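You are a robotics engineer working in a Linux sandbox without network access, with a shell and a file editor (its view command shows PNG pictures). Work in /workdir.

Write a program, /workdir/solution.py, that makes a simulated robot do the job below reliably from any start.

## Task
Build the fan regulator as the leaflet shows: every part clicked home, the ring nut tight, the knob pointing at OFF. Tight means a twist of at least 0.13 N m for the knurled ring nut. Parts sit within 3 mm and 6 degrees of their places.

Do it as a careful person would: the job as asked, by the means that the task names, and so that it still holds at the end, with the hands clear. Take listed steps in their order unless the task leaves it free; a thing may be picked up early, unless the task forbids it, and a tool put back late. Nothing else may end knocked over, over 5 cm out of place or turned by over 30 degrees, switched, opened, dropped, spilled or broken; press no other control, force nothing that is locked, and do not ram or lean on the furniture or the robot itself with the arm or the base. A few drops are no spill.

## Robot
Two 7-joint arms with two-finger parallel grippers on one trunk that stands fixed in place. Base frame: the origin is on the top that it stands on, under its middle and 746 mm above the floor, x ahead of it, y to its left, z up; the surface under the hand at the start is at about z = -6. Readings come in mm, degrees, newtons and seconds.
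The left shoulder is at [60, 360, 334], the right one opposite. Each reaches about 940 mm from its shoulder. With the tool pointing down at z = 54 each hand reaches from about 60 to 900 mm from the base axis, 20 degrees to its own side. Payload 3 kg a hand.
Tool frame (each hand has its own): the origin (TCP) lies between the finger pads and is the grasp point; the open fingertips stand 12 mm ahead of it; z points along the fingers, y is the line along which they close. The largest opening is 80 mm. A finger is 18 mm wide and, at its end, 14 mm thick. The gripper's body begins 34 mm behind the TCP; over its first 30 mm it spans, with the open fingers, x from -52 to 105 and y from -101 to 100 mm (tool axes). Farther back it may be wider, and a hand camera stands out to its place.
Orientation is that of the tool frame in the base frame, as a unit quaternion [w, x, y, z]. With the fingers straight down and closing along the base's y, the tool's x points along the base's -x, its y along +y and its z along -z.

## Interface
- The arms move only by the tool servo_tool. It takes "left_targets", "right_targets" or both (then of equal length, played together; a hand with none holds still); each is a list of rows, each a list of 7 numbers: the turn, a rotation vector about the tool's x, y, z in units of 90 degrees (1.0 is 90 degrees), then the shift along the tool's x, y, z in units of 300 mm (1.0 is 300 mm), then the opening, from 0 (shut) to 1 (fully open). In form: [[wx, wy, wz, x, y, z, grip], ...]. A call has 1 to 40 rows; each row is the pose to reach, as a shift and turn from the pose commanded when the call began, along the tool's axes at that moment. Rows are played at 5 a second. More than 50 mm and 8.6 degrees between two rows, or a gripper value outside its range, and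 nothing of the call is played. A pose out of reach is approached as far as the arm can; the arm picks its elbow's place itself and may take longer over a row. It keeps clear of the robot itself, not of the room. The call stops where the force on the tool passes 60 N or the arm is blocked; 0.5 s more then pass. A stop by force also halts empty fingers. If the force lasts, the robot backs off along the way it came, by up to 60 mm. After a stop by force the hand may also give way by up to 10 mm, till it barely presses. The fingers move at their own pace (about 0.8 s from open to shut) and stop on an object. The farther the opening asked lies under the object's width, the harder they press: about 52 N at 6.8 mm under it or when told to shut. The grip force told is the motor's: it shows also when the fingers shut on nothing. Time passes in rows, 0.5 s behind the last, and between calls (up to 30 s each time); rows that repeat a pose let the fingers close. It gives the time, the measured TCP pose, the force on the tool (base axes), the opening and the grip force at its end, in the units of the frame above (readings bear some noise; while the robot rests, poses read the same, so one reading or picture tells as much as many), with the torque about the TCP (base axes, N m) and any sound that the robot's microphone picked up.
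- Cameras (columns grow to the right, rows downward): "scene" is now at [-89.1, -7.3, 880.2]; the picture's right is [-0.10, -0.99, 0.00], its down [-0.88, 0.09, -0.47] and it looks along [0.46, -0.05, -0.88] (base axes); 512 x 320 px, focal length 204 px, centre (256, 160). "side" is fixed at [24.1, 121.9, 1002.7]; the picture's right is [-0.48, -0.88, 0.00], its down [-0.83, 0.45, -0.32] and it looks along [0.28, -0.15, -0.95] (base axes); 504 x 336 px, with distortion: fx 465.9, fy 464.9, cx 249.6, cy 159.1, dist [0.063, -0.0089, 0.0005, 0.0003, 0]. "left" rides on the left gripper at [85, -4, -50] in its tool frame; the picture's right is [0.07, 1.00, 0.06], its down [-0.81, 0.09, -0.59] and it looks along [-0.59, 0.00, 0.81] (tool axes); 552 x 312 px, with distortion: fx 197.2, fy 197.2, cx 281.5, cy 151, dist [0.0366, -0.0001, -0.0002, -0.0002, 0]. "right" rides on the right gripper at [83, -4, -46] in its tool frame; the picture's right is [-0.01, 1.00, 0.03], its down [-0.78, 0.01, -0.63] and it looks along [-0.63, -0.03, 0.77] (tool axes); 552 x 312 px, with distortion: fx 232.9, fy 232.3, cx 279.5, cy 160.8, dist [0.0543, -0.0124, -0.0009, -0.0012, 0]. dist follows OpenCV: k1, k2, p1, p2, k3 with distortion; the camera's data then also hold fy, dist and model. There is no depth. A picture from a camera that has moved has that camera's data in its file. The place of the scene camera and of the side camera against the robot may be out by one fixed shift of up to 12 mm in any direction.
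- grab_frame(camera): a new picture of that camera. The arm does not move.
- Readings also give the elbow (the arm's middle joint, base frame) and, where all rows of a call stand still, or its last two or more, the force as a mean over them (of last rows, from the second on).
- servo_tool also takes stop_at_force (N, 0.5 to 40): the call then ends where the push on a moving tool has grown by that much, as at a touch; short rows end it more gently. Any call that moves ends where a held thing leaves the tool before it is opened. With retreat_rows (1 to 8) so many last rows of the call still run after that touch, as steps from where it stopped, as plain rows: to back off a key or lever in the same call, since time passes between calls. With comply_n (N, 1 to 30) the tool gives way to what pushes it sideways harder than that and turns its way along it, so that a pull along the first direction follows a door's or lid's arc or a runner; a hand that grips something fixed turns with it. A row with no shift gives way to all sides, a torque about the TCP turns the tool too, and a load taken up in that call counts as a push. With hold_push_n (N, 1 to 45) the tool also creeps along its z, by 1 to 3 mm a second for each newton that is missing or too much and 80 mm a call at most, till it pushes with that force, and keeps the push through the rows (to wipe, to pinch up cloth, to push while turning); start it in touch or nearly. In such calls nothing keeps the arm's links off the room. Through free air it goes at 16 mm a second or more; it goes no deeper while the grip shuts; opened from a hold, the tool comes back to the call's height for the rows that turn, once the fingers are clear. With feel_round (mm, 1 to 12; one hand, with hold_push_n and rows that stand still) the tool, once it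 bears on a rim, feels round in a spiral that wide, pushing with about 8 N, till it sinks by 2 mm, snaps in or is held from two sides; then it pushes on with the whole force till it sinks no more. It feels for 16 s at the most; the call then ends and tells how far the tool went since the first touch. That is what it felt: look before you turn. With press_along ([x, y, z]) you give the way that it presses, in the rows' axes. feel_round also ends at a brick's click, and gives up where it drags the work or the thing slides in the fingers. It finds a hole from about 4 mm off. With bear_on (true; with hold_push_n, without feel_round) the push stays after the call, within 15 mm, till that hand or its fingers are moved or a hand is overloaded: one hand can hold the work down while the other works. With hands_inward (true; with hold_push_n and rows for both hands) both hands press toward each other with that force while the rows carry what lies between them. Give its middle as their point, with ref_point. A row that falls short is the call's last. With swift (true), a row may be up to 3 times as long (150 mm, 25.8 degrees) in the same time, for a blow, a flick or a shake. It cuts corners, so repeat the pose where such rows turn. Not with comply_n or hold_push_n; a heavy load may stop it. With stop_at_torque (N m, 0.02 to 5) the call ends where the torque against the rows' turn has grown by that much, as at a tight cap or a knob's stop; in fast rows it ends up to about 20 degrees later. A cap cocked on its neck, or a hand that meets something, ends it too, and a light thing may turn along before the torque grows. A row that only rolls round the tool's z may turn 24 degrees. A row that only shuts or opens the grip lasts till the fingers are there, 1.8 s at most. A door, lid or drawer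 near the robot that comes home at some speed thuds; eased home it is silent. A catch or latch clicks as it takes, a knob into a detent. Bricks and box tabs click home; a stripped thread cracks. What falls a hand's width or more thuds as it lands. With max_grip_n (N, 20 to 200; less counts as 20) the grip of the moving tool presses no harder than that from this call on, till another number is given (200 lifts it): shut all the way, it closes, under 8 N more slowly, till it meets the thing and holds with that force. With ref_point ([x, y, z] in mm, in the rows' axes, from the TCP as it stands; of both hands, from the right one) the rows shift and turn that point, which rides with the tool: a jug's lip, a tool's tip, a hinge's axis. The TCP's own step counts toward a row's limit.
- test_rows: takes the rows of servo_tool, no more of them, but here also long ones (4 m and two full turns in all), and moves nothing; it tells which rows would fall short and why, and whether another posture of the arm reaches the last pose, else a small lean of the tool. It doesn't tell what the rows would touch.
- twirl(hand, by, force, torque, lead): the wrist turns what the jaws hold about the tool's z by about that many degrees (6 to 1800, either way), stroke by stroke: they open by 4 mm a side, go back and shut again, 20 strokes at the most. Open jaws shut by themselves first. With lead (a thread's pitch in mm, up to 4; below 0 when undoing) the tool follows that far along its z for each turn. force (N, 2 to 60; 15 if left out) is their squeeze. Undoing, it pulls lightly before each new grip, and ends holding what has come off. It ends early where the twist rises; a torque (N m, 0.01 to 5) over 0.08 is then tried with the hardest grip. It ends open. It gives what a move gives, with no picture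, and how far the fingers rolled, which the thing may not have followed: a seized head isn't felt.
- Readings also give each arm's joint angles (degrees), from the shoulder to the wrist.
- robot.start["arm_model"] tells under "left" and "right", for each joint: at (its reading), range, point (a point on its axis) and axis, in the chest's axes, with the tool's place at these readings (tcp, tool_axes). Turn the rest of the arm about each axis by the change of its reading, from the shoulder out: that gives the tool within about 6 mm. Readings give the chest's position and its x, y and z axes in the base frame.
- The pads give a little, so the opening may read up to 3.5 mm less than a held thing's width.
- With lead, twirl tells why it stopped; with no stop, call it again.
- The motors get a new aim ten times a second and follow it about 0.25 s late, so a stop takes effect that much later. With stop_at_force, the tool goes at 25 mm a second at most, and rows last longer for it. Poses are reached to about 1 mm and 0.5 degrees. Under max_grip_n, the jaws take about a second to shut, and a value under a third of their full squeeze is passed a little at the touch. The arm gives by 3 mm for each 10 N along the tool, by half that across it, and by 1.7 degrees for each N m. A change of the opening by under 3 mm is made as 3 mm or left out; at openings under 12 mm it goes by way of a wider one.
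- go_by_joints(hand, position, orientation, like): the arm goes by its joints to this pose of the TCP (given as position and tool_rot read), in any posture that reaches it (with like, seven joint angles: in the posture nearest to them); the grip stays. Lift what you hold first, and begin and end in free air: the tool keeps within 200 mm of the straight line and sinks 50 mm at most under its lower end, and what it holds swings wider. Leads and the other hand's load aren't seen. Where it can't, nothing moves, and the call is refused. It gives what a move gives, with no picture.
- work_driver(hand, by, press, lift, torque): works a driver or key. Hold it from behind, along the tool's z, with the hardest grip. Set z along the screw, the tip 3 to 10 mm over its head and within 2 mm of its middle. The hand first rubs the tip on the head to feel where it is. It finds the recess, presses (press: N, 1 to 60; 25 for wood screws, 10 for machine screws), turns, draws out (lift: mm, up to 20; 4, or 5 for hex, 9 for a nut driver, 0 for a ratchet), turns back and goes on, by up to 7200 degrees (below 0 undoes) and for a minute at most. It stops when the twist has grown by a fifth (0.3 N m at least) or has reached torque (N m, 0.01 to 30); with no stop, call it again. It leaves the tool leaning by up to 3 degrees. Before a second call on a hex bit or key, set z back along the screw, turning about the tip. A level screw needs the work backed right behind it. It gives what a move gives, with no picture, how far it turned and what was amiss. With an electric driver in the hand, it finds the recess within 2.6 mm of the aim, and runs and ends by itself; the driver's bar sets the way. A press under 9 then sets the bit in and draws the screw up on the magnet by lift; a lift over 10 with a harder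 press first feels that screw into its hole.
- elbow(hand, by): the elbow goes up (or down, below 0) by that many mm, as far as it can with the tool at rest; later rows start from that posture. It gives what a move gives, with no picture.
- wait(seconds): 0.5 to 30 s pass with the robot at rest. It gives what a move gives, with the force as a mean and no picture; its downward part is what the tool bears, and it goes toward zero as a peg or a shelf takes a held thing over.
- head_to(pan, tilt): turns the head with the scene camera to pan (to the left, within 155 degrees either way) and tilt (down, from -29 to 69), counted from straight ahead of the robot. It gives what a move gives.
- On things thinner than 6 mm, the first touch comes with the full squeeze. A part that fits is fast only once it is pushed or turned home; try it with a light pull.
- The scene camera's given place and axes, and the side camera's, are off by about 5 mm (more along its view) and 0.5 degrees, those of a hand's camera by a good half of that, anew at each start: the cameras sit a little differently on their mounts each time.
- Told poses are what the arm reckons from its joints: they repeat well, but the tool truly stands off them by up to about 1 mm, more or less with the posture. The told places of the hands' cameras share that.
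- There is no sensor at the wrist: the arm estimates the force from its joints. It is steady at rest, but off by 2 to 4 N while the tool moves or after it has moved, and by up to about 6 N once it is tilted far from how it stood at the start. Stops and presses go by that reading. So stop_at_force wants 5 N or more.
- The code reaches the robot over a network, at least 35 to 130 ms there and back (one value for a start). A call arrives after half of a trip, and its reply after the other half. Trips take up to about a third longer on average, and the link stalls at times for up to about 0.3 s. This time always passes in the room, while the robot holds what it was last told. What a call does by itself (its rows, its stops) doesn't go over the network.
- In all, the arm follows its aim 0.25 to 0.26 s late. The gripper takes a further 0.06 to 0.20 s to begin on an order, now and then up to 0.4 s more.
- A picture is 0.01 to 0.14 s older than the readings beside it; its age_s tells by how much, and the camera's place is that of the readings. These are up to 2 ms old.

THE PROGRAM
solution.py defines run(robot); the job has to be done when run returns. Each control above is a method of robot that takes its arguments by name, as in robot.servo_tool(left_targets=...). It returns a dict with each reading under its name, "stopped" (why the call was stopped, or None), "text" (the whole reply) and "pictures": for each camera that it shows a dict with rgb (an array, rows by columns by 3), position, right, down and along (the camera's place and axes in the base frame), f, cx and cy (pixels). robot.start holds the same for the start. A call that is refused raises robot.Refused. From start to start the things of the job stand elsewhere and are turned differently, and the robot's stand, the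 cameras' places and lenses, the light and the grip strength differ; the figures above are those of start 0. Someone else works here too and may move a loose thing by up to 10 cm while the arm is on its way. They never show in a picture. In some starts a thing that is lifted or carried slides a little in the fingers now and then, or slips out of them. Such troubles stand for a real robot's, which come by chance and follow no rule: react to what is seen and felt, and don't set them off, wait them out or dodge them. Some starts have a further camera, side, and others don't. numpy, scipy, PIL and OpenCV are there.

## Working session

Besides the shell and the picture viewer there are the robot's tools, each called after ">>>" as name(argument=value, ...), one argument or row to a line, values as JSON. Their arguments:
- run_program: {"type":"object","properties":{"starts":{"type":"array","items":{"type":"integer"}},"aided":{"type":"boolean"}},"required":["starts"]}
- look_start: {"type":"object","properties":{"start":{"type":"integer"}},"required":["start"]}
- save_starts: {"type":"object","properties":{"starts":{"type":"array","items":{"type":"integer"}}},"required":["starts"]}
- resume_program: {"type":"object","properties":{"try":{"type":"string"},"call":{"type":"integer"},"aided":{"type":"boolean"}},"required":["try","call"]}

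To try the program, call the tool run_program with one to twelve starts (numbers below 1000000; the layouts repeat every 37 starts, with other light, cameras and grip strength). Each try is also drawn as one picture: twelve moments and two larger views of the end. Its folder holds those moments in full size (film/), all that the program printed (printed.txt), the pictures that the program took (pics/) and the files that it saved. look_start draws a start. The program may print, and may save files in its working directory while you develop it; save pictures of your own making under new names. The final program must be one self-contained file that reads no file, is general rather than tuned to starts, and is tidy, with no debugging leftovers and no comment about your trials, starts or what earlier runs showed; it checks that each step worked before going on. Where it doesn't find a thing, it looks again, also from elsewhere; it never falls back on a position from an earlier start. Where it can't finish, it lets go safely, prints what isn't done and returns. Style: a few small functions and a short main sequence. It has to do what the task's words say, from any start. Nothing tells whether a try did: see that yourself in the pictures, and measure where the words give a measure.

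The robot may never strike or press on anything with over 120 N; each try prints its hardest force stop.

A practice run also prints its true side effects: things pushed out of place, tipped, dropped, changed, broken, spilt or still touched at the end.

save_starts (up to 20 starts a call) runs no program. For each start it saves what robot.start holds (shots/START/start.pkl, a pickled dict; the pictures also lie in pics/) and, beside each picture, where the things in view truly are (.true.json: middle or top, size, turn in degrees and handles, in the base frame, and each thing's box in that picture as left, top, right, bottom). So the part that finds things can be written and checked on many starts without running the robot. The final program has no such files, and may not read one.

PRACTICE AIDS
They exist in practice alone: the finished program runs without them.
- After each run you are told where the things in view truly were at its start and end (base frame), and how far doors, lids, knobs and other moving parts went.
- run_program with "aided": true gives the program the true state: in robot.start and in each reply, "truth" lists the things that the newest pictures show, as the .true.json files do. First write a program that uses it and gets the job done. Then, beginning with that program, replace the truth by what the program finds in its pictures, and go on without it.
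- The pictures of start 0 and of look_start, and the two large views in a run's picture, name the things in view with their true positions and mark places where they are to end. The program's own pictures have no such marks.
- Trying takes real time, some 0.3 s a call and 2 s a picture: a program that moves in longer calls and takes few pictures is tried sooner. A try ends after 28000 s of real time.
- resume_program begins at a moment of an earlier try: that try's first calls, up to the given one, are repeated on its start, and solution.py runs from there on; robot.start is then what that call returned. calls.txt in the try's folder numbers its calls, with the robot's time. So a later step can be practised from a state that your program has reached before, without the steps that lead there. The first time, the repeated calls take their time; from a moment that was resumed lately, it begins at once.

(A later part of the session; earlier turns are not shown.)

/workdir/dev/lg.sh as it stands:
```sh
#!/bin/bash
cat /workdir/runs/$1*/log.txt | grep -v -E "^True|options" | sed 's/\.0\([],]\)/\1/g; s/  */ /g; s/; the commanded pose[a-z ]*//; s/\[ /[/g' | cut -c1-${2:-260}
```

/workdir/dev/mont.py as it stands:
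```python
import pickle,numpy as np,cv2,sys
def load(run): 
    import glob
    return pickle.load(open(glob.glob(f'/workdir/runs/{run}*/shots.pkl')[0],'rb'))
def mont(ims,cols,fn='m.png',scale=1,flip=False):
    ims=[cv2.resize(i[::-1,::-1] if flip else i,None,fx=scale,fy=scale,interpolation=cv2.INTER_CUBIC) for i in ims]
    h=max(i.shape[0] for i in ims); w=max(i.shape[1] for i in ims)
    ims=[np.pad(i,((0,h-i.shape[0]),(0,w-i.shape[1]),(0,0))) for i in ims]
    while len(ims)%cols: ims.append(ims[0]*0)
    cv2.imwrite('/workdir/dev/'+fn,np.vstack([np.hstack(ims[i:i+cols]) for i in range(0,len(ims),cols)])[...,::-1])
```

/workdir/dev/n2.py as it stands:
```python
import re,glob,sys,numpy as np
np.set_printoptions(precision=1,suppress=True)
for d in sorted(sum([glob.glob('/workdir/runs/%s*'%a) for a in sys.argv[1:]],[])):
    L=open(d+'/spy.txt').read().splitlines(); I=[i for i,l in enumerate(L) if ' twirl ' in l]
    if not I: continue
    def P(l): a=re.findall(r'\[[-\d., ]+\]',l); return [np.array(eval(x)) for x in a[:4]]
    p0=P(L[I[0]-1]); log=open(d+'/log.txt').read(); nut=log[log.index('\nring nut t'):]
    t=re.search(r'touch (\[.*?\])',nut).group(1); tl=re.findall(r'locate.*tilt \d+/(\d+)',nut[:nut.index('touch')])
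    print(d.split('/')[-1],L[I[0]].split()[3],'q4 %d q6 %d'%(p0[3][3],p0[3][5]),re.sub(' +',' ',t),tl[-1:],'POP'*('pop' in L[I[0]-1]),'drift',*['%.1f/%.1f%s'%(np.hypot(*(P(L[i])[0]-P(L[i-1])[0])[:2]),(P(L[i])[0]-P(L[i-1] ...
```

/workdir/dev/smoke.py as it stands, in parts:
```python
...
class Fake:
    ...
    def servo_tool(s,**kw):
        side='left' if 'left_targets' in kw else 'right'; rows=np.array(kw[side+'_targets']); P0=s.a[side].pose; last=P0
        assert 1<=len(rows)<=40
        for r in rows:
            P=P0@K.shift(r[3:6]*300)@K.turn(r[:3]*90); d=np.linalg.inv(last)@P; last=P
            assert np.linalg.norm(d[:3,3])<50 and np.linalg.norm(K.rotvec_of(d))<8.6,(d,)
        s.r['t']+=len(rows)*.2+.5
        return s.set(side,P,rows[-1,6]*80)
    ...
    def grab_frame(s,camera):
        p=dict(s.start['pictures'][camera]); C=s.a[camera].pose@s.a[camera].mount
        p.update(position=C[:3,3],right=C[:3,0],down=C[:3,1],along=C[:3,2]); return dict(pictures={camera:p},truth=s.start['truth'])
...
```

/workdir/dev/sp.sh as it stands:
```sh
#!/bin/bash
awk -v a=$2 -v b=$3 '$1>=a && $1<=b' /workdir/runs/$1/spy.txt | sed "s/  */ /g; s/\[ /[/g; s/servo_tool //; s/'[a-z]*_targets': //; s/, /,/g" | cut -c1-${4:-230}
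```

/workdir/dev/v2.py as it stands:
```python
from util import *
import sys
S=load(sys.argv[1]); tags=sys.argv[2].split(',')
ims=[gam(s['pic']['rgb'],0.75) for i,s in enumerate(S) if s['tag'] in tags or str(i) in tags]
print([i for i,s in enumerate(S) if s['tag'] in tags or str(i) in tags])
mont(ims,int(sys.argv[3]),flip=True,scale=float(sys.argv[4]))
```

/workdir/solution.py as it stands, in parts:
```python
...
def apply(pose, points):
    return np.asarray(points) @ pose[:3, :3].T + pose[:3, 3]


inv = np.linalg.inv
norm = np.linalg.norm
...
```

View /workdir/dev/m.png

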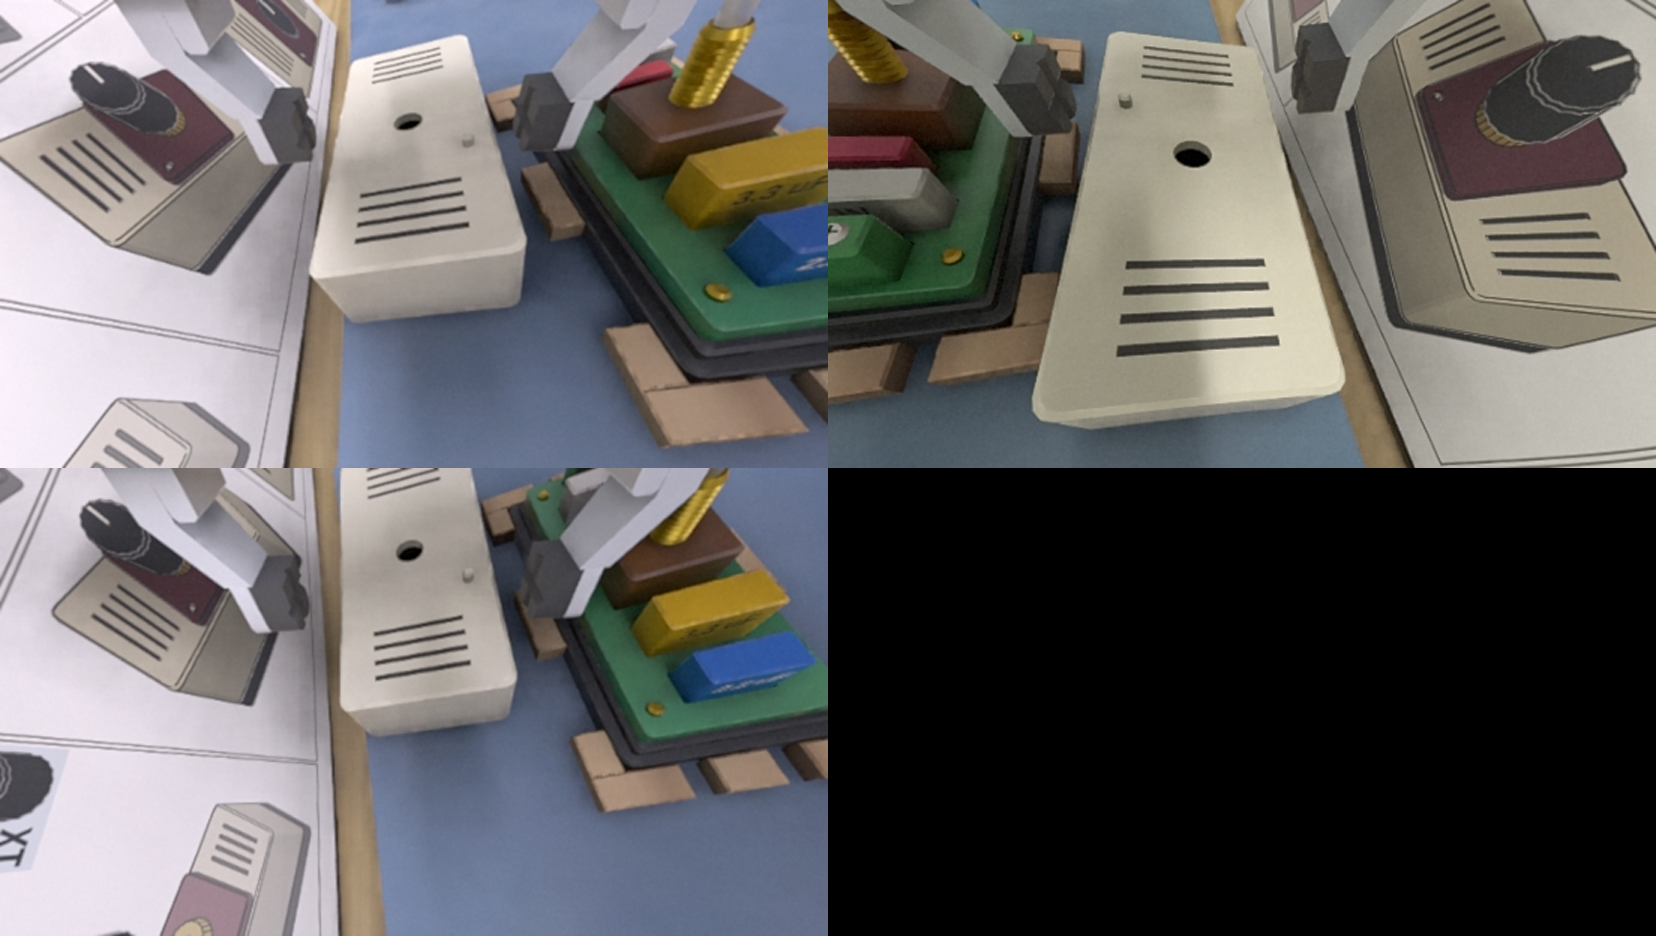

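```bash
cd /workdir/dev; ./sp.sh 039_start20 632 637 | cut -c1-260; echo; ./sp.sh 039_start20 692 696 | cut -c1-260; echo; ./sp.sh 039_start22 663 666 | cut -c1-260; ./lg.sh 039_start20 150 | grep -v -E " short | stock " | sed -n '/^cover/,/^dial/p' | tail -22; ./sp.sh 039_start25 144 156 | cut -c1-200
```

```text
634 t1093 l {21} [400.6,138.7,86.5] [0.0,2.0,2.5] [-0.1,-0.05,-0.09] 68.8 0.1 [26,8,2,157,-41,8,-21] 
635 t1095 l {6,'stop_at_force': 8} [399.7,139.2,52.1] [-2.1,0.0,3.9] [0.05,0.13,0.01] 68.8 0.0 [34,16,-8,154,-49,3,-13] stopped in row 6 (left hand): the force on the tool changed by as much as was asked; the commanded pose now li
637 t1096 l {1} [400.2,139.0,52.5] [-1.6,1.4,2.4] [-0.1,-0.09,0.05] 68.8 0.1 [34,16,-8,154,-50,3,-12] 

693 t1190 r {25} [400.6,138.6,86.0] [0.0,1.0,-1.4] [0.03,0.01,0.12] 69.0 0.0 [68,30,-12,119,-6,26,-27] 
694 t1192 r {6,'stop_at_force': 8} [400.7,139.1,52.9] [1.0,1.3,0.0] [0.01,0.16,0.27] 69.0 0.1 [68,34,-11,118,-6,22,-27] stopped in row 6 (right hand): the force on the tool changed by as much as was asked; the commanded pose now l
696 t1193 r {1} [400.7,139.1,53.1] [0.8,1.1,-0.2] [0.03,0.13,0.28] 69.0 0.0 [68,34,-11,118,-6,22,-27] 

664 t1065 r {20} [451.4,-17.9,86.5] [-2.4,2.6,-1.3] [-0.16,-0.25,-0.07] 74.5 0.0 [31,20,8,137,-28,17,-30] 
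665 t1067 r {6,'stop_at_force': 8} [451.3,-17.6,53.9] [-0.9,0.7,-1.9] [0.02,0.04,-0.02] 74.5 0.0 [34,25,5,135,-32,14,-26] stopped in row 6 (right hand): the force on the tool changed by as much as was asked; the commanded pose now
 FAILED the hand met something on its way down t1192 call 695
 host 3 q0.92/0.92 [-0.1 0.4] [-0.1]
 untwist right [50. -15. -29. 69. -8. 124. 17.] 
 locate ['l132', 'l134'] q0.78 a0.71 err [0.1 0.5 -0.4] tilt 0/0 yaw 0
 lower stopped [0.25 -1.15 8.5 ] [-1.9 -0.5 3.8] stopped in row 6 (left hand): the force on the tool changed by as much as was asked's line, as far al
 FAILED the hand met something on its way down t1281 call 751
 host 3 q0.81/0.81 [0.2 -0.3] [0.1]
 untwist left [-30. -15. 28. 69. 8. 124. 3.] 
 locate ['r147', 'r149'] q0.87 a0.71 err [-0.1 0.6 -0.5] tilt 0/0 yaw 0
 picked right tilt 18->15 cost 0.7 w 57.6/57.7 t1383 call 813
 put down [-0.24 0.25 4.1 ] [0.6 1.6 -0.7] 57.6
 locate ['r150', 'r152'] q0.80 a0.86 err [0.4 0.3 -0.5] tilt 0/0 yaw 0
 picked right tilt 0->-0 cost -7.9 FINAL w 57.6/57.7 t1421 call 833
 load 153 q0.83/0.83 [0.05 0.02 0.35] [0.1 0.2 -0.2] err [0.1 -0.3 -0.8] tilt 0/0 yaw -0
 host 1 q0.62/0.62 [-0.1 -0.5] [-0.1]
 touch [-0.3 -0.4 13.5] [0. 1.5 -2.2] 154 err [0.2 -0.6 -14.2] tilt 0/0 yaw -1
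 touch [-0.4 -0.3 -0.4] [0.6 0.8 -0.8] snap 155 err [0.2 -0.6 -0.2] tilt 0/0 yaw -1
 press 45.8/4 45.8/4 snap
 inspect 156 q0.90/0.90 [-0.3 0.5 -0.3] [-0. 0. 0.1] snap err [-0.2 -0.1 -0.6] tilt 0/0 yaw -0
 host 3 q0.91/0.91 [-0.3 0.4] [0.1]
 FITTED seated
dial plate t1457 call 858
144 t252 r {7,'stop_at_force': 8} [290.4,279.8,27.7] [-1.2,0.1,0.8] [-0.02,-0.07,0.22] 44.0 0.1 [57,49,14,94,-17,38,-81] 
145 t253 r {1} [290.5,280.0,28.0] [-0.8,0.0,0.2] [0.02,-0.06,0.21] 44.0 0.0 [58,49,14,94,-17,39,-81] 
146 t254 r {1} [290.7,280.0,28.0] [-0.9,0.2,0.4] [0.01,-0.08,0.21] 28.4 38.3 [58,49,14,94,-17,39,-81] 
147 t255 r {4} [290.1,280.2,81.4] [-1.6,-0.8,-0.3] [0.11,-0.14,0.1] 28.4 37.8 [56,43,16,96,-16,44,-81] 
149 t261 r {27} [266.5,161.5,78.9] [-1.6,-0.4,0.6] [-0.01,-0.12,0.07] 28.4 38.2 [68,29,-2,118,24,42,46] 
150 t264 r {7,'stop_at_force': 8} [266.5,161.4,26.0] [-1.1,-0.6,0.6] [0.13,-0.05,-0.08] 28.4 38.0 [66,36,-1,117,26,38,44] 
151 t266 r {1} [266.5,161.4,26.1] [-1.1,-0.5,0.8] [0.12,-0.03,-0.09] 37.4 0.2 [66,36,-1,117,26,38,44] 
152 t267 r {4} [266.6,161.5,78.0] [-2.0,-0.2,-0.3] [-0.07,-0.06,0.09] 37.4 0.0 [67,29,-2,118,24,42,47] 
154 t271 r {8} [276.2,170.3,82.2] [0.1,-0.6,0.7] [0.05,0.0,0.15] 79.7 0.0 [72,27,-4,122,4,31,34] 
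```

```bash
cd /workdir/dev; ./lg.sh 039_start27 150 | grep -v -E " short " | sed -n '/^small/,/^medium/p' | grep -v -E "stock [^s]" | head -30; echo; ./lg.sh 039_start21 150 | grep -v -E " short | stock " | grep -B8 -A9 "NOT FITTED"; echo;  ./lg.sh 039_start24 150 | grep -v -E " short | stock " | sed -n '/^circuit/,/^rotary/p'; grep -n "60 N\|passed" ../runs/039_start24/spy.txt | cut -c1-250; cat only_nut.py
```

```text
small capacitor t337 call 201
 locate ['r39', 'r41'] q0.78 a0.94 err [0.2 -0.8 0.3] tilt 90/90
 picked right tilt 0->-0 cost 0.2 w 12.8/14.1 t380 call 223
 locate ['r42', 'r44'] q0.00 a0.00 none
 FAILED the small capacitor is not where it seemed to be t402 call 239
 host 3 q0.83/0.83 [-0.1 0. ] [-0.1]
 locate ['r45', 'r47'] q0.36 a-1.00 err [7.8 36. -54.4] tilt 0/91 yaw 35
 untwist right [59. -16. -34. 68. -11. 124. 20.] 
 stock small capacitor [0.03, 0.05, -0] err [195.5 188.5 -762.6] tilt 90/90
 locate ['r56', 'r58'] q0.00 a0.00 none
 FAILED the small capacitor is not where it seemed to be t495 call 299 thud
 host 3 q0.82/0.82 [-0. -0.] [0.1]
 locate ['r59', 'r61'] q0.36 a-1.00 err [-181. 450.1 28.5] tilt 0/90 yaw 56
 ELBOW right [50.7 -10.7 -53.7 135.3 -9.3 71.8 3.4] [325.83 -392.8 234.44] [-4.72 -12.76 0. 147.81 -3.16 86.86 -3.35] [47. -20. -51. 147. -13. 89. 9.]
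 ELBOW right [50.7 -10.7 -53.7 135.3 -9.3 71.8 3.4] [325.83 -392.8 234.44] [-4.72 -12.76 0. 147.81 -3.16 86.86 -3.35] [47. -20. -51. 147. -13. 89. 9.]
 ELBOW right [50.7 -10.7 -53.7 135.3 -9.3 71.8 3.4] [325.83 -392.8 234.44] [-4.72 -12.76 0. 147.81 -3.16 86.86 -3.35] [47. -20. -51. 147. -13. 89. 9.]
 ELBOW right [50.7 -10.7 -53.7 135.3 -9.3 71.8 3.4] [325.83 -392.8 234.44] [-4.72 -12.76 0. 147.81 -3.16 86.86 -3.35] [46. -20. -50. 147. -13. 89. 8.]
 untwist right [59. -16. -34. 69. -11. 124. 20.] 
 stock small capacitor [0.2] err [0.5 -0.5 0.9] tilt 90/90
 locate ['r69', 'r71'] q0.79 a0.77 err [0.3 -0.6 0.1] tilt 90/90
 picked right tilt 50->-25 cost -2.7 w 15.8/16.5 t623 call 378
 locate ['r72', 'r74'] q0.60 a0.99 err [-0.2 -0.6 -0.6] tilt 0/0 yaw 180
 picked right tilt 0->0 cost -7.6 FINAL w 15.8/16.5 t663 call 403
 load 75 q0.75/0.75 [-0.01 -0. -0.15] [-0. 0.1 0. ] err [0.4 -0.1 0.6] tilt 0/0 yaw -180
 host 1 q0.96/0.96 [0.2 0.1] [-0.2]
 touch [-0.4 0.2 1.5] [0.1 1.1 0.9] thud 76 err [0. -1. -0.7] tilt 0/0 yaw 0
 press 42.1/5 41.7/36 40.5/38 thud snap
 host 3 q0.78/0.78 [0.2 0.2] [-0.1]
 inspect 77 q0.67/0.67 [-0. 0.1 -0.5] [-0. 0.4 -0.5] thud snap err [0.2 0.3 -0.2] tilt 0/0 yaw -0
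 FITTED seated

 locate ['l137', 'l139'] q0.54 a0.95 err [0.8 0. 0.4] tilt 0/0 yaw 0
 picked left tilt 0->-0 cost -7.6 FINAL w 27.5/29.1 t1451 call 802
 load 140 q0.56/0.56 [-0.18 -0.04 0.57] [-0. 1. 1.2] err [1.8 0.1 0.1] tilt 1/1 yaw -12
 host 1 q0.95/0.95 [-0.5 -0.1] [-0.]
 touch [0.2 0.8 1.1] [-0.1 -2. 0.6] 141 err [0.9 -0.3 -1. ] tilt 0/1 yaw -13
 press 74.9/5 74.2/26 73.1/30 snap
 host 3 q0.88/0.88 [0.4 -0.6] [0.6]
 inspect 142 q0.50/0.50 [-0.2 -0.1 -0.3] [-0. 0. 12.8] snap err [0.2 -0. -0.3] tilt 0/0 yaw 1
 NOT FITTED UNSEATED
 locate ['l145', 'l147'] q0.49 a0.37 err [0.3 0.1 -0.2] tilt 0/0 yaw 1
 picked left tilt 0->0 cost -7.6 FINAL w 27.0/29.1 t1503 call 842
 press snap
 host 3 q0.89/0.89 [-0.3 0.2] [-0.6]
 inspect 148 q0.51/0.52 [0. 0. -0.3] [-0. 0. 0.4] snap err [1. 0.3 -0.3] tilt 0/0 yaw -0
 FITTED seated
real 2098 cpu 97 pics 151

circuit board t128 call 85
 locate ['r20', 'r22'] q0.90 a0.81 err [0.2 0.1 -0.6] tilt 0/0 yaw 0
 picked right tilt 0->0 cost -7.8 FINAL w 44.6/45.2 t181 call 103
 load 23 q0.84/0.84 [0.04 -0. 0.73] [0. 0.1 -0.2] err [0.2 -0. -0.6] tilt 0/0 yaw 0
 host 1 q0.53/0.53 [0.5 -0.1] [-0.3]
 touch [-0.1 0.3 0.9] [1.2 -0.7 0.7] 24 err [0.1 -0.3 -1.1] tilt 0/0 yaw -0
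 press 29.7/6 27.6/34 26.6/38 snap pop
 inspect 25 q0.86/0.86 [0.1 0.7 1. ] [-0.1 -0.1 0.2] snap pop err [0.2 -0.5 -0.1] tilt 0/0 yaw -0
 FINGERTIPS circuit board
 press 33.8/5 33.2/36 32.2/42 snap pop snap
 host 3 q0.85/0.85 [0.1 0.7] [0.2]
 FINGERTIPS circuit board
 press 32.6/4 32.0/44 32.0/50 NO CLICK
 FITTED seated
rotary switch t254 call 163
100:162 t253 servo_tool r {'right_targets': 2} [338.7, 10.9, 32.6] [-0.3, 1.0, 2.8] [-0.05, -0.16, 0.07] 34.0 0.1 [58, 23, -3, 142, 6, 14, -31] stopped in row 2 (right hand): the force on the tool passed its limit at 64 N (the readings are from after
def build(bench):
    for arm in bench.arms:
        arm.move(placed(arm.pose, np.clip(arm.position, [0, -900, 300], [540, 900, 900])))
        park(bench, arm)
    take_stock(bench, find_bench(bench))
    TAG[0]='ring nut'
    for _ in range(4): advance(bench,NUT)
def mount(*a):
    log("FINAL GRASP"); raise SystemError
```

```bash
cd /workdir/dev; ./lg.sh 039_start6 190 | grep -v -E " stock " | sed -n '/^ring nut/,$p'; python n2.py 039_start{8,10,20,21,22,23,24,26,27,28} 2>&1 | cut -c1-200
```

```text
ring nut t1096 call 702
 untwist right [56. -15. -33. 68. -10. 124. 19.] UNWIND ODD [21.6 -1.9 -10.8 47.8 -0.7 134.2 10.3]
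 locate ['l120', 'l122'] q0.72 a0.94 err [-0.1 -0.4 0. ] tilt 0/0 yaw 163
 picked left tilt 0->0 cost -3.5 w 20.6/22.1 t1145 call 726
 untwist left [46. -14. -26. 69. -8. 124. 17.] 
 locate ['r123', 'r125'] q0.89 a0.93 err [-0.1 0.4 -0.1] tilt 0/0 yaw 119
 picked right tilt 0->-0 cost -7.5 FINAL w 19.6/22.1 t1207 call 761
 load 126 q0.49/0.49 [-0. 0.03 0.23] [-0. 0. -0.] err [0.2 0.5 -0.4] tilt 0/0 yaw 118
 host 1 q0.90/0.90 [-0.4 -0.3] [-0.2]
 touch [-0.1 0.1 13.1] [-0.9 1.2 1.4] 127 err [-0.5 0.8 -14.3] tilt 0/0 yaw 144
 twirl 21.0 f its thread and is still held [0. -0.1 -0.14] [0.6 1.3 0.6] 7.0 pop 128 [[310, 182, 59], 108, 1, [55, 62]]
 FINGERTIPS rotary switch
 press 79.9/4 74.2/48 74.1/53 NO CLICK
 FINGERTIPS dial plate
 press 64.5/3 64.3/49 64.2/56 NO CLICK
 twirl 300.0 [0.1 -0.4 -0.96] [-0.6 1.1 0.2] 17.1 129 [[309, 182, 65], -139, 0, [62, 69]]
 twirl 300.0 [-0.5 -1.2 -0.89] [-2.4 2.2 -1. ] -3.9 130 [[310, 181, 64], -80, 0, [60, 68]]
 twirl 300.0 [0.2 0.2 -0.72] [-1.5 1.5 0.3] 6.0 131 [[311, 182, 63], -18, 0, [59, 66]]
 twirl 300.0 [0.6 -0.2 1.04] [-0.2 0.6 1.2] 16.8 132 [[308, 182, 58], 39, 8, [53, 64]]
 twirl 300.0 [-1.2 0.2 4.91] [-0.6 1.9 -0.1] -4.1 133 [[305, 182, 57], 97, 7, [52, 62]]
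 twirl 300.0 [-0.8 -0.2 5.28] [-0.4 1.4 -0.1] 5.5 134 [[307, 182, 56], 156, 7, [51, 61]]
 twirl 300.0 [-0.8 -0.5 3.15] [-0.9 0.9 0.4] 16.7 135 [[309, 182, 52], -143, 0, [48, 55]]
 twirl 136.0 t rose to the torque asked for [-1.1 -0.1 -0.64] [0. 1.4 -0.9] -3.6 136 [[309, 182, 51], 66, 0, [48, 55]]
 twirl 2.0 t rose to the torque asked for [0.1 -0.3 0.66] [-1.3 1.8 -0.8] -4.6 137 [[309, 182, 51], 68, 0, [48, 55]]
 host 3 q0.82/0.82 [-0.8 0.3] [-0.4]
 inspect 138 q0.57/0.57 [-0. -0.3 1.9] [0.1 -0.1 -0.5] err [-0.4 0.8 -0.4] tilt 0/0 yaw -158
 FITTED seated
knob t1527 call 891
 locate ['r141', 'r143'] q0.55 a0.83 err [-1.1 0.3 -0.9] tilt 0/0 yaw -0
 ELBOW right [40.5 13.3 32. 153.9 -26.7 16.1 -52.6] [147.93 36.3 70.28] [77.53 11.04 0. 154.42 -0.01 14.55 32.7 ] [35. 30. 31. 146. -63. 17. 79.]
 ELBOW right [40.5 13.3 32. 153.9 -26.7 16.1 -52.6] [147.93 36.3 70.28] [77.53 11.04 0. 154.42 -0.01 14.55 32.7 ] [-50. -34. 141. 145. 70. 22. -18.]
 ELBOW right [40.5 13.3 32. 153.9 -26.7 16.1 -52.6] [147.93 36.3 70.28] [77.53 11.04 0. 154.42 -0.01 14.55 32.7 ] [-40. -40. 131. 144. 78. 30. -21.]
 picked right tilt 0->-0 cost -7.6 FINAL w 26.4/28.1 t1565 call 910
 load 144 q0.59/0.59 [-0.09 0.05 0.92] [0. 1.2 0.1] err [-1.5 -0.6 -0.6] tilt 1/1 yaw 0
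 host 1 q0.95/0.95 [0.4 -0.1] [0.]
 touch [0. 0.2 0.8] [-0.6 -0.2 2.6] snap 145 err [-1.3 0.1 -2.1] tilt 0/1 yaw -0
 press snap
 host 3 q0.90/0.90 [0.7 0. ] [0.4]
 inspect 146 q0.49/0.49 [-0.3 0.3 1.3] [-0. 0. -1.3] snap err [-0.9 0.4 -0.8] tilt 0/0 yaw -1
 FITTED seated
 ELBOW right [86.5 27.1 -22.6 115.7 15.9 40. 84. ] [432.85 -294.44 731.77] [10. -12.29 0. 69.26 0. 123.03 10. ] [63. -17. -37. 69. -12. 124. 21.]
 ELBOW right [86.5 27.1 -22.6 115.7 15.9 40. 84. ] [432.85 -294.44 731.77] [10. -12.29 0. 69.26 0. 123.03 10. ] [66. -17. -38. 69. -13. 125. 22.]
 ELBOW right [86.5 27.1 -22.6 115.7 15.9 40. 84. ] [432.85 -294.44 731.77] [10. -12.29 0. 69.26 0. 123.03 10. ] [68. -18. -39. 69. -14. 125. 23.]
 ELBOW right [86.5 27.1 -22.6 115.7 15.9 40. 84. ] [432.85 -294.44 731.77] [10. -12.29 0. 69.26 0. 123.03 10. ] [65. -17. -37. 69. -13. 124. 22.]
 PARK BY JOINTS right [319.3 182.5 130.3] [86.5 27.1 -22.6 115.7 15.9 40. 84. ]
 untwist right [88. 12. -25. 109. 6. 60. 91.] UNWIND ODD [32.1 -2.1 -20.7 47.9 -1. 134. 10.6]
real 2290 cpu 101 pics 149
039_start10 l q4 146 q6 19 [ 0.3 0. 13.9] ['0']  drift 0.1/-0.9 0.4/-1.0 1.4/-0.9 1.0/-1.4 0.1/-0.8 0.5/-1.6 0.6/-0.5 0.3/-0.3 0.2/0.4
039_start20 l q4 166 q6 11 [-0.5 0. 13. ] ['0']  drift 0.9/-1.2 2.2/-0.5 1.7/-1.7 1.1/-1.8 1.6/-1.2 1.7/-1.7 1.0/-0.1
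039_start21 l q4 154 q6 15 [ 0.2 0.3 13.8] ['0']  drift 0.1/-1.6 0.9/-2.2 0.5/-1.8 1.2/-1.3 1.4/-1.0 1.5/-1.2 1.8/-1.9 0.2/-0.8 2.1/-0.6
039_start22 l q4 136 q6 23 [-0. -0.1 13.4] ['0']  drift 0.6/-1.4 0.5/-1.7 1.6/-0.9 1.1/-1.7 0.8/-1.6 0.3/-1.0 0.1/-0.7 0.5/0.3 0.6/-0.1
039_start23 l q4 149 q6 17 [ 0.4 -0.6 13.8] ['0']  drift 0.8/-1.2 0.4/-0.8 0.4/-1.6 0.2/-1.7 0.4/-1.5 0.9/-1.3 0.6/-1.3 0.7/-0.3 0.3/0.9
039_start24 l q4 147 q6 18 [-0.5 -0.7 13.4] ['0']  drift 0.4/-1.0 1.3/-1.0 0.6/-1.4 0.6/-0.4 0.8/-1.2 1.0/-1.6 1.1/-1.3 0.4/-1.8 0.7/-0.5
039_start26 r q4 149 q6 19 [-0.6 0.3 13.4] ['0']  drift 0.6/-0.2 0.6/-1.2 0.7/-0.9 0.9/-0.6 0.4/-1.0 0.7/-0.7 0.5/-0.8 0.2/-0.2
039_start27 r q4 116 q6 32 [-0.2 -0.1 12.9] ['0']  drift 1.3/-1.6 1.4/-1.1 1.0/-1.5 1.5/-1.3 0.1/-0.9 1.0/-1.5 0.3/-0.8 0.1/-0.2
039_start28 l q4 164 q6 11 [-0.6 -0.5 13.2] ['0']  drift 0.2/-1.3 0.5/-1.3 0.4/-1.4 0.6/-1.3 0.3/-1.6 0.3/-1.0 0.4/-1.3 1.3/-1.2 0.4/0.1
039_start8 l q4 149 q6 16 [-0.3 -0.2 13.2] ['0']  drift 0.3/-1.1 0.7/-1.2 0.8/-1.2 0.7/-1.3 0.6/-0.8 0.2/-1.6 0.4/-0.3
```

```bash
cd /workdir/dev; ./sp.sh 039_start6 764 850 | cut -c1-330 | awk 'NR<14 || /twirl|heard/' | head -30; python - <<'E'
from util import *
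S=load('039_start6')
for i in range(125,139):
    print(i,[(t['name'][:9],t['centre'][2],t['tilt']) for t in S[i]['truth'] if t['name'] in('rotary switch','knurled ring nut','dial plate','regulator cover','circuit board','regulator base')])
E
python v2.py 039_start27 42,43,45,50,53,55 3 1 >/dev/null; python - <<'E'
from util import *
S=load('039_start27')
for i in range(39,72):
    print(i,S[i]['side'][0],S[i]['tool'][:3,3].round(),[(t['centre'],t['tilt']) for t in S[i]['truth'] if t['name'] in('small capacitor',)])
E
```

```text
764 t1210 r {7} [309.7,183.4,90.4] [0.2,-0.1,-0.4] [-0.04,-0.23,-0.12] 19.6 35.1 [54,30,12,116,-10,34,7] 
766 t1211 r {1,'stop_at_force': 8} [309.8,183.3,87.4] [-0.7,0.4,0.0] [-0.13,-0.17,-0.04] 19.6 34.9 [54,30,12,116,-10,34,7] 
767 t1212 r {1} [310.4,182.3,87.6] [-0.9,0.7,-0.1] [-0.13,-0.17,-0.06] 19.6 35.2 [54,30,11,117,-11,34,7] 
768 t1213 r {1} [309.7,183.2,86.4] [-1.0,0.5,0.5] [-0.12,-0.26,-0.09] 19.6 34.7 [54,30,11,116,-10,35,7] 
769 t1214 r {1} [309.8,183.2,86.5] [-1.0,0.3,0.5] [-0.1,-0.24,-0.1] 19.6 34.4 [54,30,12,116,-10,34,7] 
770 t1214 r {1} [309.2,181.8,87.8] [-0.3,0.5,0.2] [-0.15,-0.07,-0.21] 19.6 35.0 [54,30,12,117,-10,34,7] 
771 t1216 r {7,'stop_at_force': 6} [309.6,182.9,72.0] [-0.9,1.2,1.4] [-0.16,-0.29,-0.07] 19.5 35.1 [54,32,11,116,-11,33,8] 
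773 t1217 r {1} [309.6,182.9,72.0] [-0.9,1.1,1.6] [-0.15,-0.28,-0.07] 33.5 0.1 [54,32,11,116,-11,33,8] 
774 t1218 r {1,'stop_at_force': 8} [309.5,183.2,67.5] [-0.3,1.5,1.2] [-0.17,-0.15,-0.03] 33.5 0.0 [54,33,11,116,-11,32,8] 
775 t1222 twirl r {'by': 300,'force': 30,'torque': 0.25,'lead': np.float64(1.402993027254008)} [309.6,182.8,67.6] [0.6,1.3,0.6] [-0.23,-0.08,-0.09] 19.7 27.1 [58,32,7,116,-8,32,26] it has come off its thread and is still held {'he
777 t1223 r {1} [309.6,182.7,67.4] [0.8,1.0,0.4] [-0.17,0.0,-0.27] 33.7 0.1 [58,32,7,116,-8,32,26] 
778 t1224 r {2} [309.1,182.8,90.8] [-0.8,1.3,-3.6] [-0.25,-0.18,-0.28] 19.2 34.9 [58,29,8,117,-7,34,26] 
780 t1226 r {9} [309.6,182.5,90.4] [0.2,1.0,-3.9] [-0.04,-0.08,-0.13] 19.2 34.9 [48,30,17,116,-15,35,-16] 
833 t1306 twirl r {'by': 300,'force': 30,'torque': 0.25,'lead': np.float64(1.402993027254008)} [309.7,182.5,66.7] [-0.6,1.1,0.2] [-0.15,-0.22,-0.22] 31.8 0.0 [48,34,17,116,-18,33,-27] {'fingers rolled': 300.0,'strokes': 4}
837 t1326 twirl r {'by': 300,'force': 30,'torque': 0.25,'lead': np.float64(1.402993027254008)} [309.1,181.7,65.6] [-2.4,2.2,-1.0] [-0.35,-0.29,-0.16] 31.8 0.1 [69,32,-4,116,5,32,78] {'fingers rolled': 300.0,'strokes': 3}
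841 t1354 twirl r {'by': 300,'force': 30,'torque': 0.25,'lead': np.float64(1.402993027254008)} [309.8,183.1,64.6] [-1.5,1.5,0.3] [-0.27,-0.23,-0.33] 32.0 0.0 [59,33,6,116,-6,32,26] {'fingers rolled': 300.0,'strokes': 3}
847 t1385 twirl r {'by': 300,'force': 30,'torque': 0.25,'lead': np.float64(1.402993027254008)} [310.2,182.7,65.2] [-0.2,0.6,1.2] [-0.1,-0.13,-0.16] 31.8 0.1 [48,34,17,116,-16,33,-28] {'fingers rolled': 300.0,'strokes': 4}
125 [('dial plat', 44.0, 0), ('circuit b', 20.0, 0), ('rotary sw', 43.0, 0), ('regulator', 29.0, 0), ('knurled r', 9.0, 0), ('regulator', 15.0, 0)]
126 [('dial plat', 44.0, 0), ('circuit b', 20.0, 0), ('rotary sw', 43.0, 0), ('regulator', 29.0, 0), ('knurled r', 81.0, 0), ('regulator', 15.0, 0)]
127 [('dial plat', 44.0, 0), ('circuit b', 20.0, 0), ('rotary sw', 43.0, 0), ('regulator', 29.0, 0), ('knurled r', 63.0, 0), ('regulator', 15.0, 0)]
128 [('dial plat', 44.0, 0), ('circuit b', 20.0, 0), ('rotary sw', 43.0, 1), ('regulator', 29.0, 0), ('knurled r', 59.0, 1), ('regulator', 15.0, 0)]
129 [('dial plat', 51.0, 0), ('circuit b', 26.0, 0), ('rotary sw', 51.0, 0), ('regulator', 36.0, 0), ('knurled r', 65.0, 0), ('regulator', 21.0, 0)]
130 [('dial plat', 51.0, 0), ('circuit b', 26.0, 0), ('rotary sw', 51.0, 0), ('regulator', 36.0, 0), ('knurled r', 64.0, 0), ('regulator', 21.0, 0)]
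131 [('dial plat', 51.0, 0), ('circuit b', 26.0, 0), ('rotary sw', 51.0, 0), ('regulator', 36.0, 0), ('knurled r', 63.0, 0), ('regulator', 21.0, 0)]
132 [('dial plat', 47.0, 8), ('circuit b', 23.0, 8), ('rotary sw', 47.0, 8), ('regulator', 33.0, 8), ('knurled r', 58.0, 8), ('regulator', 18.0, 8)]
133 [('dial plat', 47.0, 7), ('circuit b', 23.0, 7), ('rotary sw', 47.0, 7), ('regulator', 33.0, 7), ('knurled r', 57.0, 7), ('regulator', 18.0, 7)]
134 [('dial plat', 47.0, 7), ('circuit b', 23.0, 7), ('rotary sw', 47.0, 7), ('regulator', 33.0, 7), ('knurled r', 56.0, 7), ('regulator', 18.0, 7)]
135 [('dial plat', 44.0, 0), ('circuit b', 20.0, 0), ('rotary sw', 44.0, 0), ('regulator', 29.0, 0), ('knurled r', 52.0, 0), ('regulator', 15.0, 0)]
136 [('dial plat', 44.0, 0), ('circuit b', 20.0, 0), ('rotary sw', 44.0, 0), ('regulator', 29.0, 0), ('knurled r', 51.0, 0), ('regulator', 15.0, 0)]
137 [('dial plat', 44.0, 0), ('circuit b', 20.0, 0), ('rotary sw', 44.0, 0), ('regulator', 29.0, 0), ('knurled r', 51.0, 0), ('regulator', 15.0, 0)]
138 [('dial plat', 44.0, 0), ('circuit b', 20.0, 0), ('rotary sw', 44.0, 0), ('regulator', 29.0, 0), ('knurled r', 51.0, 0), ('regulator', 15.0, 0)]
39 r [336. 261.  73.] [([329.0, 253.0, 11.0], 90)]
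40 r [317. 255.  73.] [([329.0, 253.0, 11.0], 90)]
41 r [338. 243.  74.] [([329.0, 253.0, 11.0], 90)]
42 r [288. -43.  74.] [([304.0, -71.0, 64.0], 92)]
43 r [267. -39.  73.] [([283.0, -10.0, 64.0], 92)]
44 r [267. -57.  73.] [([239.0, -40.0, 63.0], 92)]
45 r [344. 136.  93.] [([328.0, 165.0, 84.0], 91)]
46 r [359. 152.  92.] [([392.0, 152.0, 82.0], 91)]
47 r [365. 132.  92.] [([348.0, 104.0, 83.0], 91)]
48 r [ 484. -272.  228.] [([481.0, -305.0, 219.0], 91)]
49 r [ 341. -272.  209.] [([335.0, -305.0, 202.0], 91)]
50 r [313. -23. 214.] [([308.0, -55.0, 206.0], 91)]
51 r [483. -22. 229.] [([480.0, -55.0, 219.0], 91)]
52 l [480. 464. 234.] [([432.0, -327.0, 762.0], 90)]
53 l [340. 464. 216.] [([432.0, -326.0, 762.0], 90)]
54 l [311. 215. 221.] [([432.0, -327.0, 762.0], 90)]
55 l [480. 215. 234.] [([432.0, -327.0, 762.0], 90)]
56 r [ 631. -141.   73.] [([537.0, -310.0, 0.0], 90)]
57 r [ 628. -133.   74.] [([537.0, -310.0, 0.0], 90)]
58 r [ 623. -138.   74.] [([537.0, -310.0, 0.0], 90)]
59 r [344. 136.  92.] [([537.0, -310.0, 0.0], 90)]
60 r [359. 151.  92.] [([537.0, -310.0, 0.0], 90)]
61 r [365. 132.  92.] [([537.0, -310.0, 0.0], 90)]
62 r [ 467. -393.  254.] [([537.0, -310.0, 0.0], 90)]
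63 r [ 298. -143.  239.] [([537.0, -310.0, 0.0], 90)]
64 r [ 468. -142.  254.] [([537.0, -310.0, 0.0], 90)]
65 l [464. 344. 260.] [([537.0, -310.0, 0.0], 90)]
66 l [324. 345. 241.] [([537.0, -310.0, 0.0], 90)]
67 l [297.  94. 245.] [([537.0, -310.0, 0.0], 90)]
68 l [465.  95. 258.] [([537.0, -310.0, 0.0], 90)]
69 r [ 543. -313.   73.] [([537.0, -310.0, 0.0], 90)]
70 r [ 537. -305.   73.] [([537.0, -310.0, 0.0], 90)]
71 r [ 534. -316.   73.] [([537.0, -310.0, 0.0], 90)]
```

View /workdir/dev/m.png

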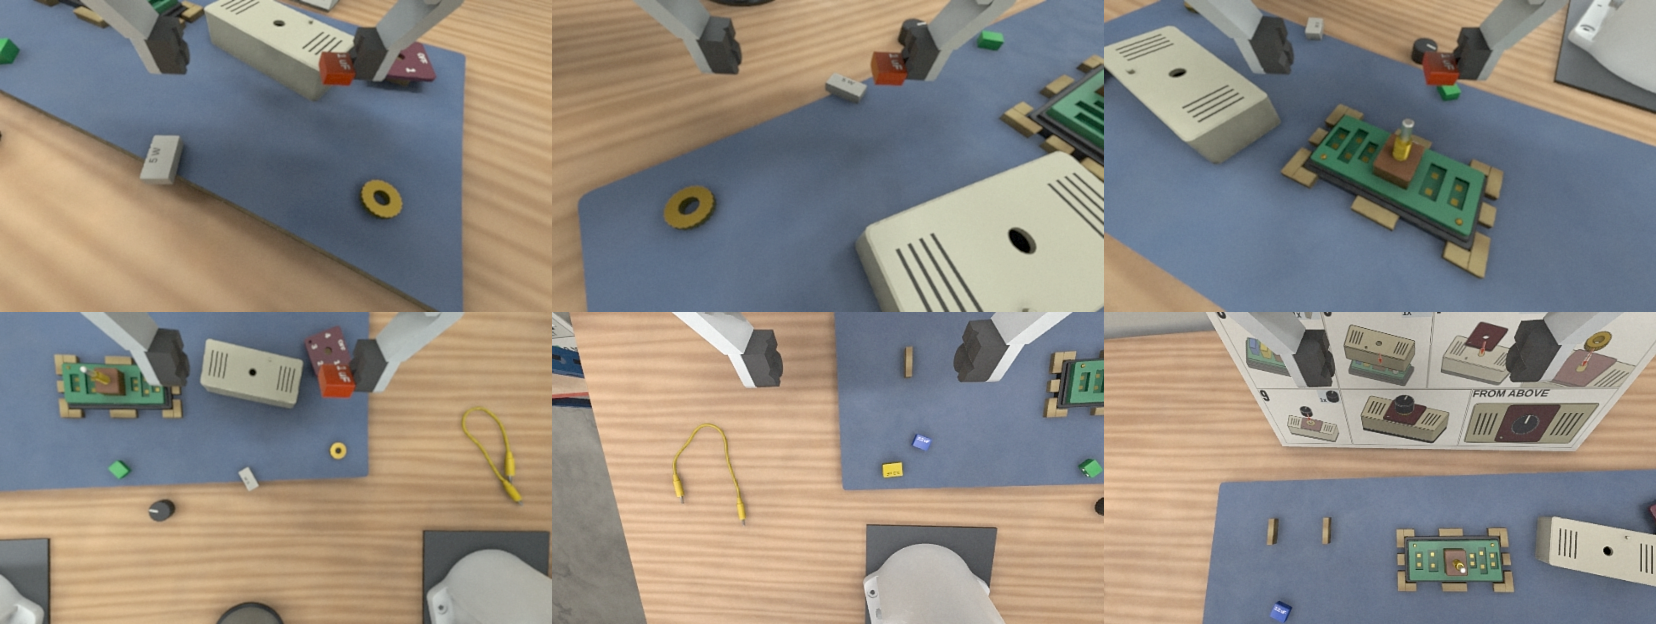

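```bash
cd /workdir/dev; cat x_nut.py; cat ed.py; cat x4.py | head -50; grep -n "twirl" ../runs/039_start6/calls.txt | head -3; sed -n '770,777p' ../runs/039_start6/calls.txt | cut -c1-200
```

```text
import numpy as np
from scipy.spatial.transform import Rotation as Ro
f=open('log.txt','w')
def log(*a): print(*a,file=f,flush=True)
S={}
def pose(r):
    w,x,y,z=r['left_tool_rot']; return np.array(r['left_position']),Ro.from_quat([x,y,z,w])
def go(robot,p,R,step,grip=0,**kw):
    p0,R0=pose(S['r']); d=R0.inv().apply(p-p0); w=(R0.inv()*R).as_rotvec(degrees=True)
    n=int(max(np.linalg.norm(d)/step,np.linalg.norm(w)/8))+1
    S['r']=r=robot.servo_tool(left_targets=[[*(w*(k+1)/n/90),*(d*(k+1)/n/300),grip] for k in range(n)],**kw); return r
def run(robot):
    S['r']=robot.start; top,R0=pose(robot.start); rng=np.random.default_rng(0); Z=np.array([0,0,1.])
    top=top-10*Z-[0.4,0.2,0]
    for k in range(32):
        step,grip=[(2.4,200),(0.6,200),(5,200),(1.2,200)][k%4]
        if k%4==0: yaw=rng.uniform(-60,100); off=np.r_[rng.uniform(-.7,.7,2),0]
        R=R0*Ro.from_rotvec([0,0,yaw],degrees=True)
        go(robot,top+off,R,5,max_grip_n=grip); go(robot,top+off,R,5)
        if abs(S['r']['left_joint angles'][2])>25: S['r']=robot.elbow(hand='left',by=100); go(robot,top+off,R,5)
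        r=go(robot,top+off-15*Z,R,step,stop_at_force=6); h=r.get('heard'); out=[k,step,grip,round(yaw),np.round(r['left_position']-top,1),r['left_contact_force'],r['left_grip_force'],r['left_width'],h]
        if h:
            r=go(robot,pose(r)[0]+3*Z,R,1.5); out+=['lift',r['left_position'][2],r.get('heard')]
            for _ in range(8):
                r=go(robot,pose(r)[0]-2.5*Z,R,1.5)
                if r.get('heard') or r['left_contact_force'][2]>40: break
            out+=['press',r['left_contact_force'][2],r['left_position'][2],r.get('heard')]
            for _ in range(3):
                if r['left_contact_force'][2]>6: r=go(robot,pose(r)[0]+0.3*(r['left_contact_force'][2]-3)*Z,R,2)
        S['r']=r=robot.twirl(hand='left',by=-720,lead=-1.4,force=30); out+=['undo',r.get('fingers rolled'),(r['stopped'] or '')[:20],r.get('heard'),r['left_width']]
        log(*out)
        for _ in range(3):
            if 'come off' not in (r['stopped'] or ''):
                S['r']=r=robot.twirl(hand='left',by=-720,lead=-1.4,force=30); log('  again',r.get('fingers rolled'),(r['stopped'] or '')[:20],r.get('heard'),r['left_width'])
        low=pose(r); r=go(robot,top,pose(r)[1],3); r.get('heard') and log('  rise',r['heard'])
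        for _ in range(3):
            if r['left_width']<15:
                log('  lost',r['stopped'],r.get('heard')); go(robot,top,low[1],3,grip=0.5); go(robot,top,low[1],3,grip=0.5); go(robot,top-8*Z,low[1],3,grip=0.5); S['r']=r=robot.twirl(hand='left',by=-720,lead=-1.4,force=30); r=go(robot,top,pose(r)[1],3)
        if k%4==3:
            r=robot.grab_frame(camera='left'); log('   ',[(t['name'][-6:],t['centre'],t['yaw'],t['tilt']) for t in r['truth'] if t['name'] in('knurled ring nut','rotary switch')])
def sub(f,a,b,n=1):
    s=open(f).read(); assert s.count(a)==n,(f,a[:60],s.count(a)); open(f,'w').write(s.replace(a,b))
def between(f,a,b,new):
    s=open(f).read(); assert s.count(a)==1,(f,a,s.count(a)); i=s.index(a); j=s.index(b,i+1) if b else len(s); open(f,'w').write(s[:i]+new+s[j:])
import numpy as np
from scipy.spatial.transform import Rotation as Ro
f=open('log.txt','w')
def log(*a): print(*a,file=f,flush=True)
S={}
def pose(r):
    w,x,y,z=r['left_tool_rot']; return np.array(r['left_position']),Ro.from_quat([x,y,z,w])
def go(robot,p,R,step,grip=0,**kw):
    p0,R0=pose(S['r']); d=R0.inv().apply(p-p0); w=(R0.inv()*R).as_rotvec(degrees=True)
    n=int(max(np.linalg.norm(d)/step,np.linalg.norm(w)/8))+1
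    S['r']=r=robot.servo_tool(left_targets=[[*(w*(k+1)/n/90),*(d*(k+1)/n/300),grip] for k in range(n)],**kw); return r
def run(robot):
    S['r']=robot.start; top,R0=pose(robot.start); rng=np.random.default_rng(0); Z=np.array([0,0,1.])
    top=top-10*Z-[0.4,0.2,0]
    def T(tag):
        r=robot.grab_frame(camera='left'); log(' ',tag,S['r']['left_position'][2],S['r']['left_contact_force'][2],S['r']['left_width'],[(t['centre'][:2],t['foot_top_z'],t['yaw'],t['tilt']) for t in r['truth'] if t['name'] in('knurled ring nut','rotary switch')],S['r'].get('heard') or '',S['r'].get('fingers rolled',''),(S['r']['stopped'] or '')[:16])
    for k in range(8):
        yaw=rng.uniform(-60,100); off=np.r_[rng.uniform(-.7,.7,2),0]*(1+k/5)
        R=R0*Ro.from_rotvec([0,0,yaw],degrees=True)
        go(robot,top+off,R,5); go(robot,top+off,R,5)
        if abs(S['r']['left_joint angles'][2])>25: S['r']=robot.elbow(hand='left',by=100); go(robot,top+off,R,5)
        log(k,round(yaw),off.round(1)); go(robot,top+off-4.5*Z,R,2,stop_at_force=6); T('low')
        go(robot,pose(S['r'])[0],R,2,grip=0.42); T('dropped')
        go(robot,top+off-8*Z,R,2,grip=0.42)
        S['r']=robot.twirl(hand='left',by=600,lead=1.4,force=30,torque=0.25); T('twirled')
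        for _ in range(4):
            S['r']=r=robot.twirl(hand='left',by=-720,lead=-1.4,force=30); T('undone')
            if 'come off' in (r['stopped'] or ''):
                r=go(robot,top,pose(r)[1],3); T('up')
                if r['left_width']>15: break
                go(robot,top,pose(r)[1],3,grip=.42); go(robot,top-8*Z,pose(r)[1],3,grip=.42)
        if 'pop' in open('log.txt').read(): break
775:775 1222.0 s twirl
833:833 1305.8 s twirl
837:837 1326.4 s twirl
770 1214.3 s servo_tool
771 1216.2 s servo_tool
772 1216.2 s grab_frame
773 1217.2 s servo_tool
774 1217.9 s servo_tool
775 1222.0 s twirl
776 1222.0 s grab_frame
777 1223.0 s servo_tool
```

```bash
cd /workdir/dev; cat > x5.py <<'E'
import numpy as np
from scipy.spatial.transform import Rotation as Ro
f=open('log.txt','w')
def log(*a): print(*a,file=f,flush=True)
S={}; H='right'
def pose(r):
    w,x,y,z=r[H+'_tool_rot']; return np.array(r[H+'_position']),Ro.from_quat([x,y,z,w])
def go(robot,p,R,step,grip=0,**kw):
    p0,R0=pose(S['r']); d=R0.inv().apply(p-p0); w=(R0.inv()*R).as_rotvec(degrees=True)
    n=int(max(np.linalg.norm(d)/step,np.linalg.norm(w)/8))+1
    S['r']=r=robot.servo_tool(**{H+'_targets':[[*(w*(k+1)/n/90),*(d*(k+1)/n/300),grip] for k in range(n)]},**kw); return r
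def run(robot):
    S['r']=robot.start; top,R0=pose(robot.start); Z=np.array([0,0,1.])
    def T(tag):
        r=robot.grab_frame(camera=H); q=S['r']; log(' ',tag,q[H+'_position'],q[H+'_contact_force'],q[H+'_width'],[(t['centre'][:2],t['foot_top_z'],t['yaw'],t['tilt']) for t in r['truth'] if t['name'] in('knurled ring nut','rotary switch')],q.get('heard') or '',q.get('fingers rolled',''),(q['stopped'] or '')[:26])
    T('start')
    for F,by in [(5,60),(5,300),(3,300),(8,300),(15,300),(30,300),(30,300)]:
        S['r']=robot.twirl(hand=H,by=by,lead=1.4,force=F,torque=0.25); T('F%d'%F)
        top=top-1.4*by/360*Z
        go(robot,top,pose(S['r'])[1],3,grip=.42)
E
cp x5.py ../solution.py
```

```text
(no output)
```

>>> resume_program(
  try="039_start6",
  call=774,
  aided=true,
)

```text
start 6: the program ran to its end; ended at 1374 s after 22 calls; force stops 0; side effects: the hand isn't clear of fr switch; picture: runs/040_start6/film.png
truly, at the start (base frame, mm): dial plate middle [362.0, -90.0, 19.0], turned -165.0 degrees; circuit board middle [347.0, 386.0, 20.0], turned -72.0 degrees; rotary switch middle [238.0, 340.0, 18.0], turned 46.0 degrees; large capacitor middle [351.0, 501.0, 11.0], turned 39.0 degrees; medium capacitor middle [373.0, 270.0, 10.0], turned 173.0 degrees; small capacitor middle [378.0, 303.0, 9.0], turned -112.0 degrees; ceramic resistor middle [192.0, 11.0, 10.0], turned 173.0 degrees; regulator cover middle [361.0, 60.0, 22.0], turned 4.0 degrees; knurled ring nut middle [177.0, -98.0, -2.0], turned -88.0 degrees; regulator knob middle [149.0, 36.0, 3.0], turned 165.0 degrees; fan regulator leaflet middle [557.0, 176.0, 127.0], turned -91.0 degrees; regulator base middle [309.0, 181.0, 15.0], turned -89.0 degrees
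truly, at the end (base frame, mm): dial plate middle [309.0, 182.0, 44.0], turned -90.0 degrees; circuit board middle [309.0, 182.0, 20.0], turned -89.0 degrees; rotary switch middle [309.0, 182.0, 43.0], turned -90.0 degrees; large capacitor middle [309.0, 208.0, 28.0], turned 90.0 degrees; medium capacitor middle [308.0, 224.0, 27.0], turned 92.0 degrees; small capacitor middle [309.0, 160.0, 26.0], turned -89.0 degrees; ceramic resistor middle [309.0, 148.0, 26.0], turned -89.0 degrees; regulator cover middle [309.0, 182.0, 29.0], turned -89.0 degrees; knurled ring nut middle [309.0, 182.0, 51.0], turned 122.0 degrees; regulator knob middle [149.0, 36.0, 3.0], turned 165.0 degrees; regulator base middle [309.0, 182.0, 15.0], turned -89.0 degrees; regulator kit board middle [300.0, 181.0, 6.0], turned -89.0 degrees; fan regulator leaflet middle [541.0, 171.0, 127.0], turned -95.0 degrees
```

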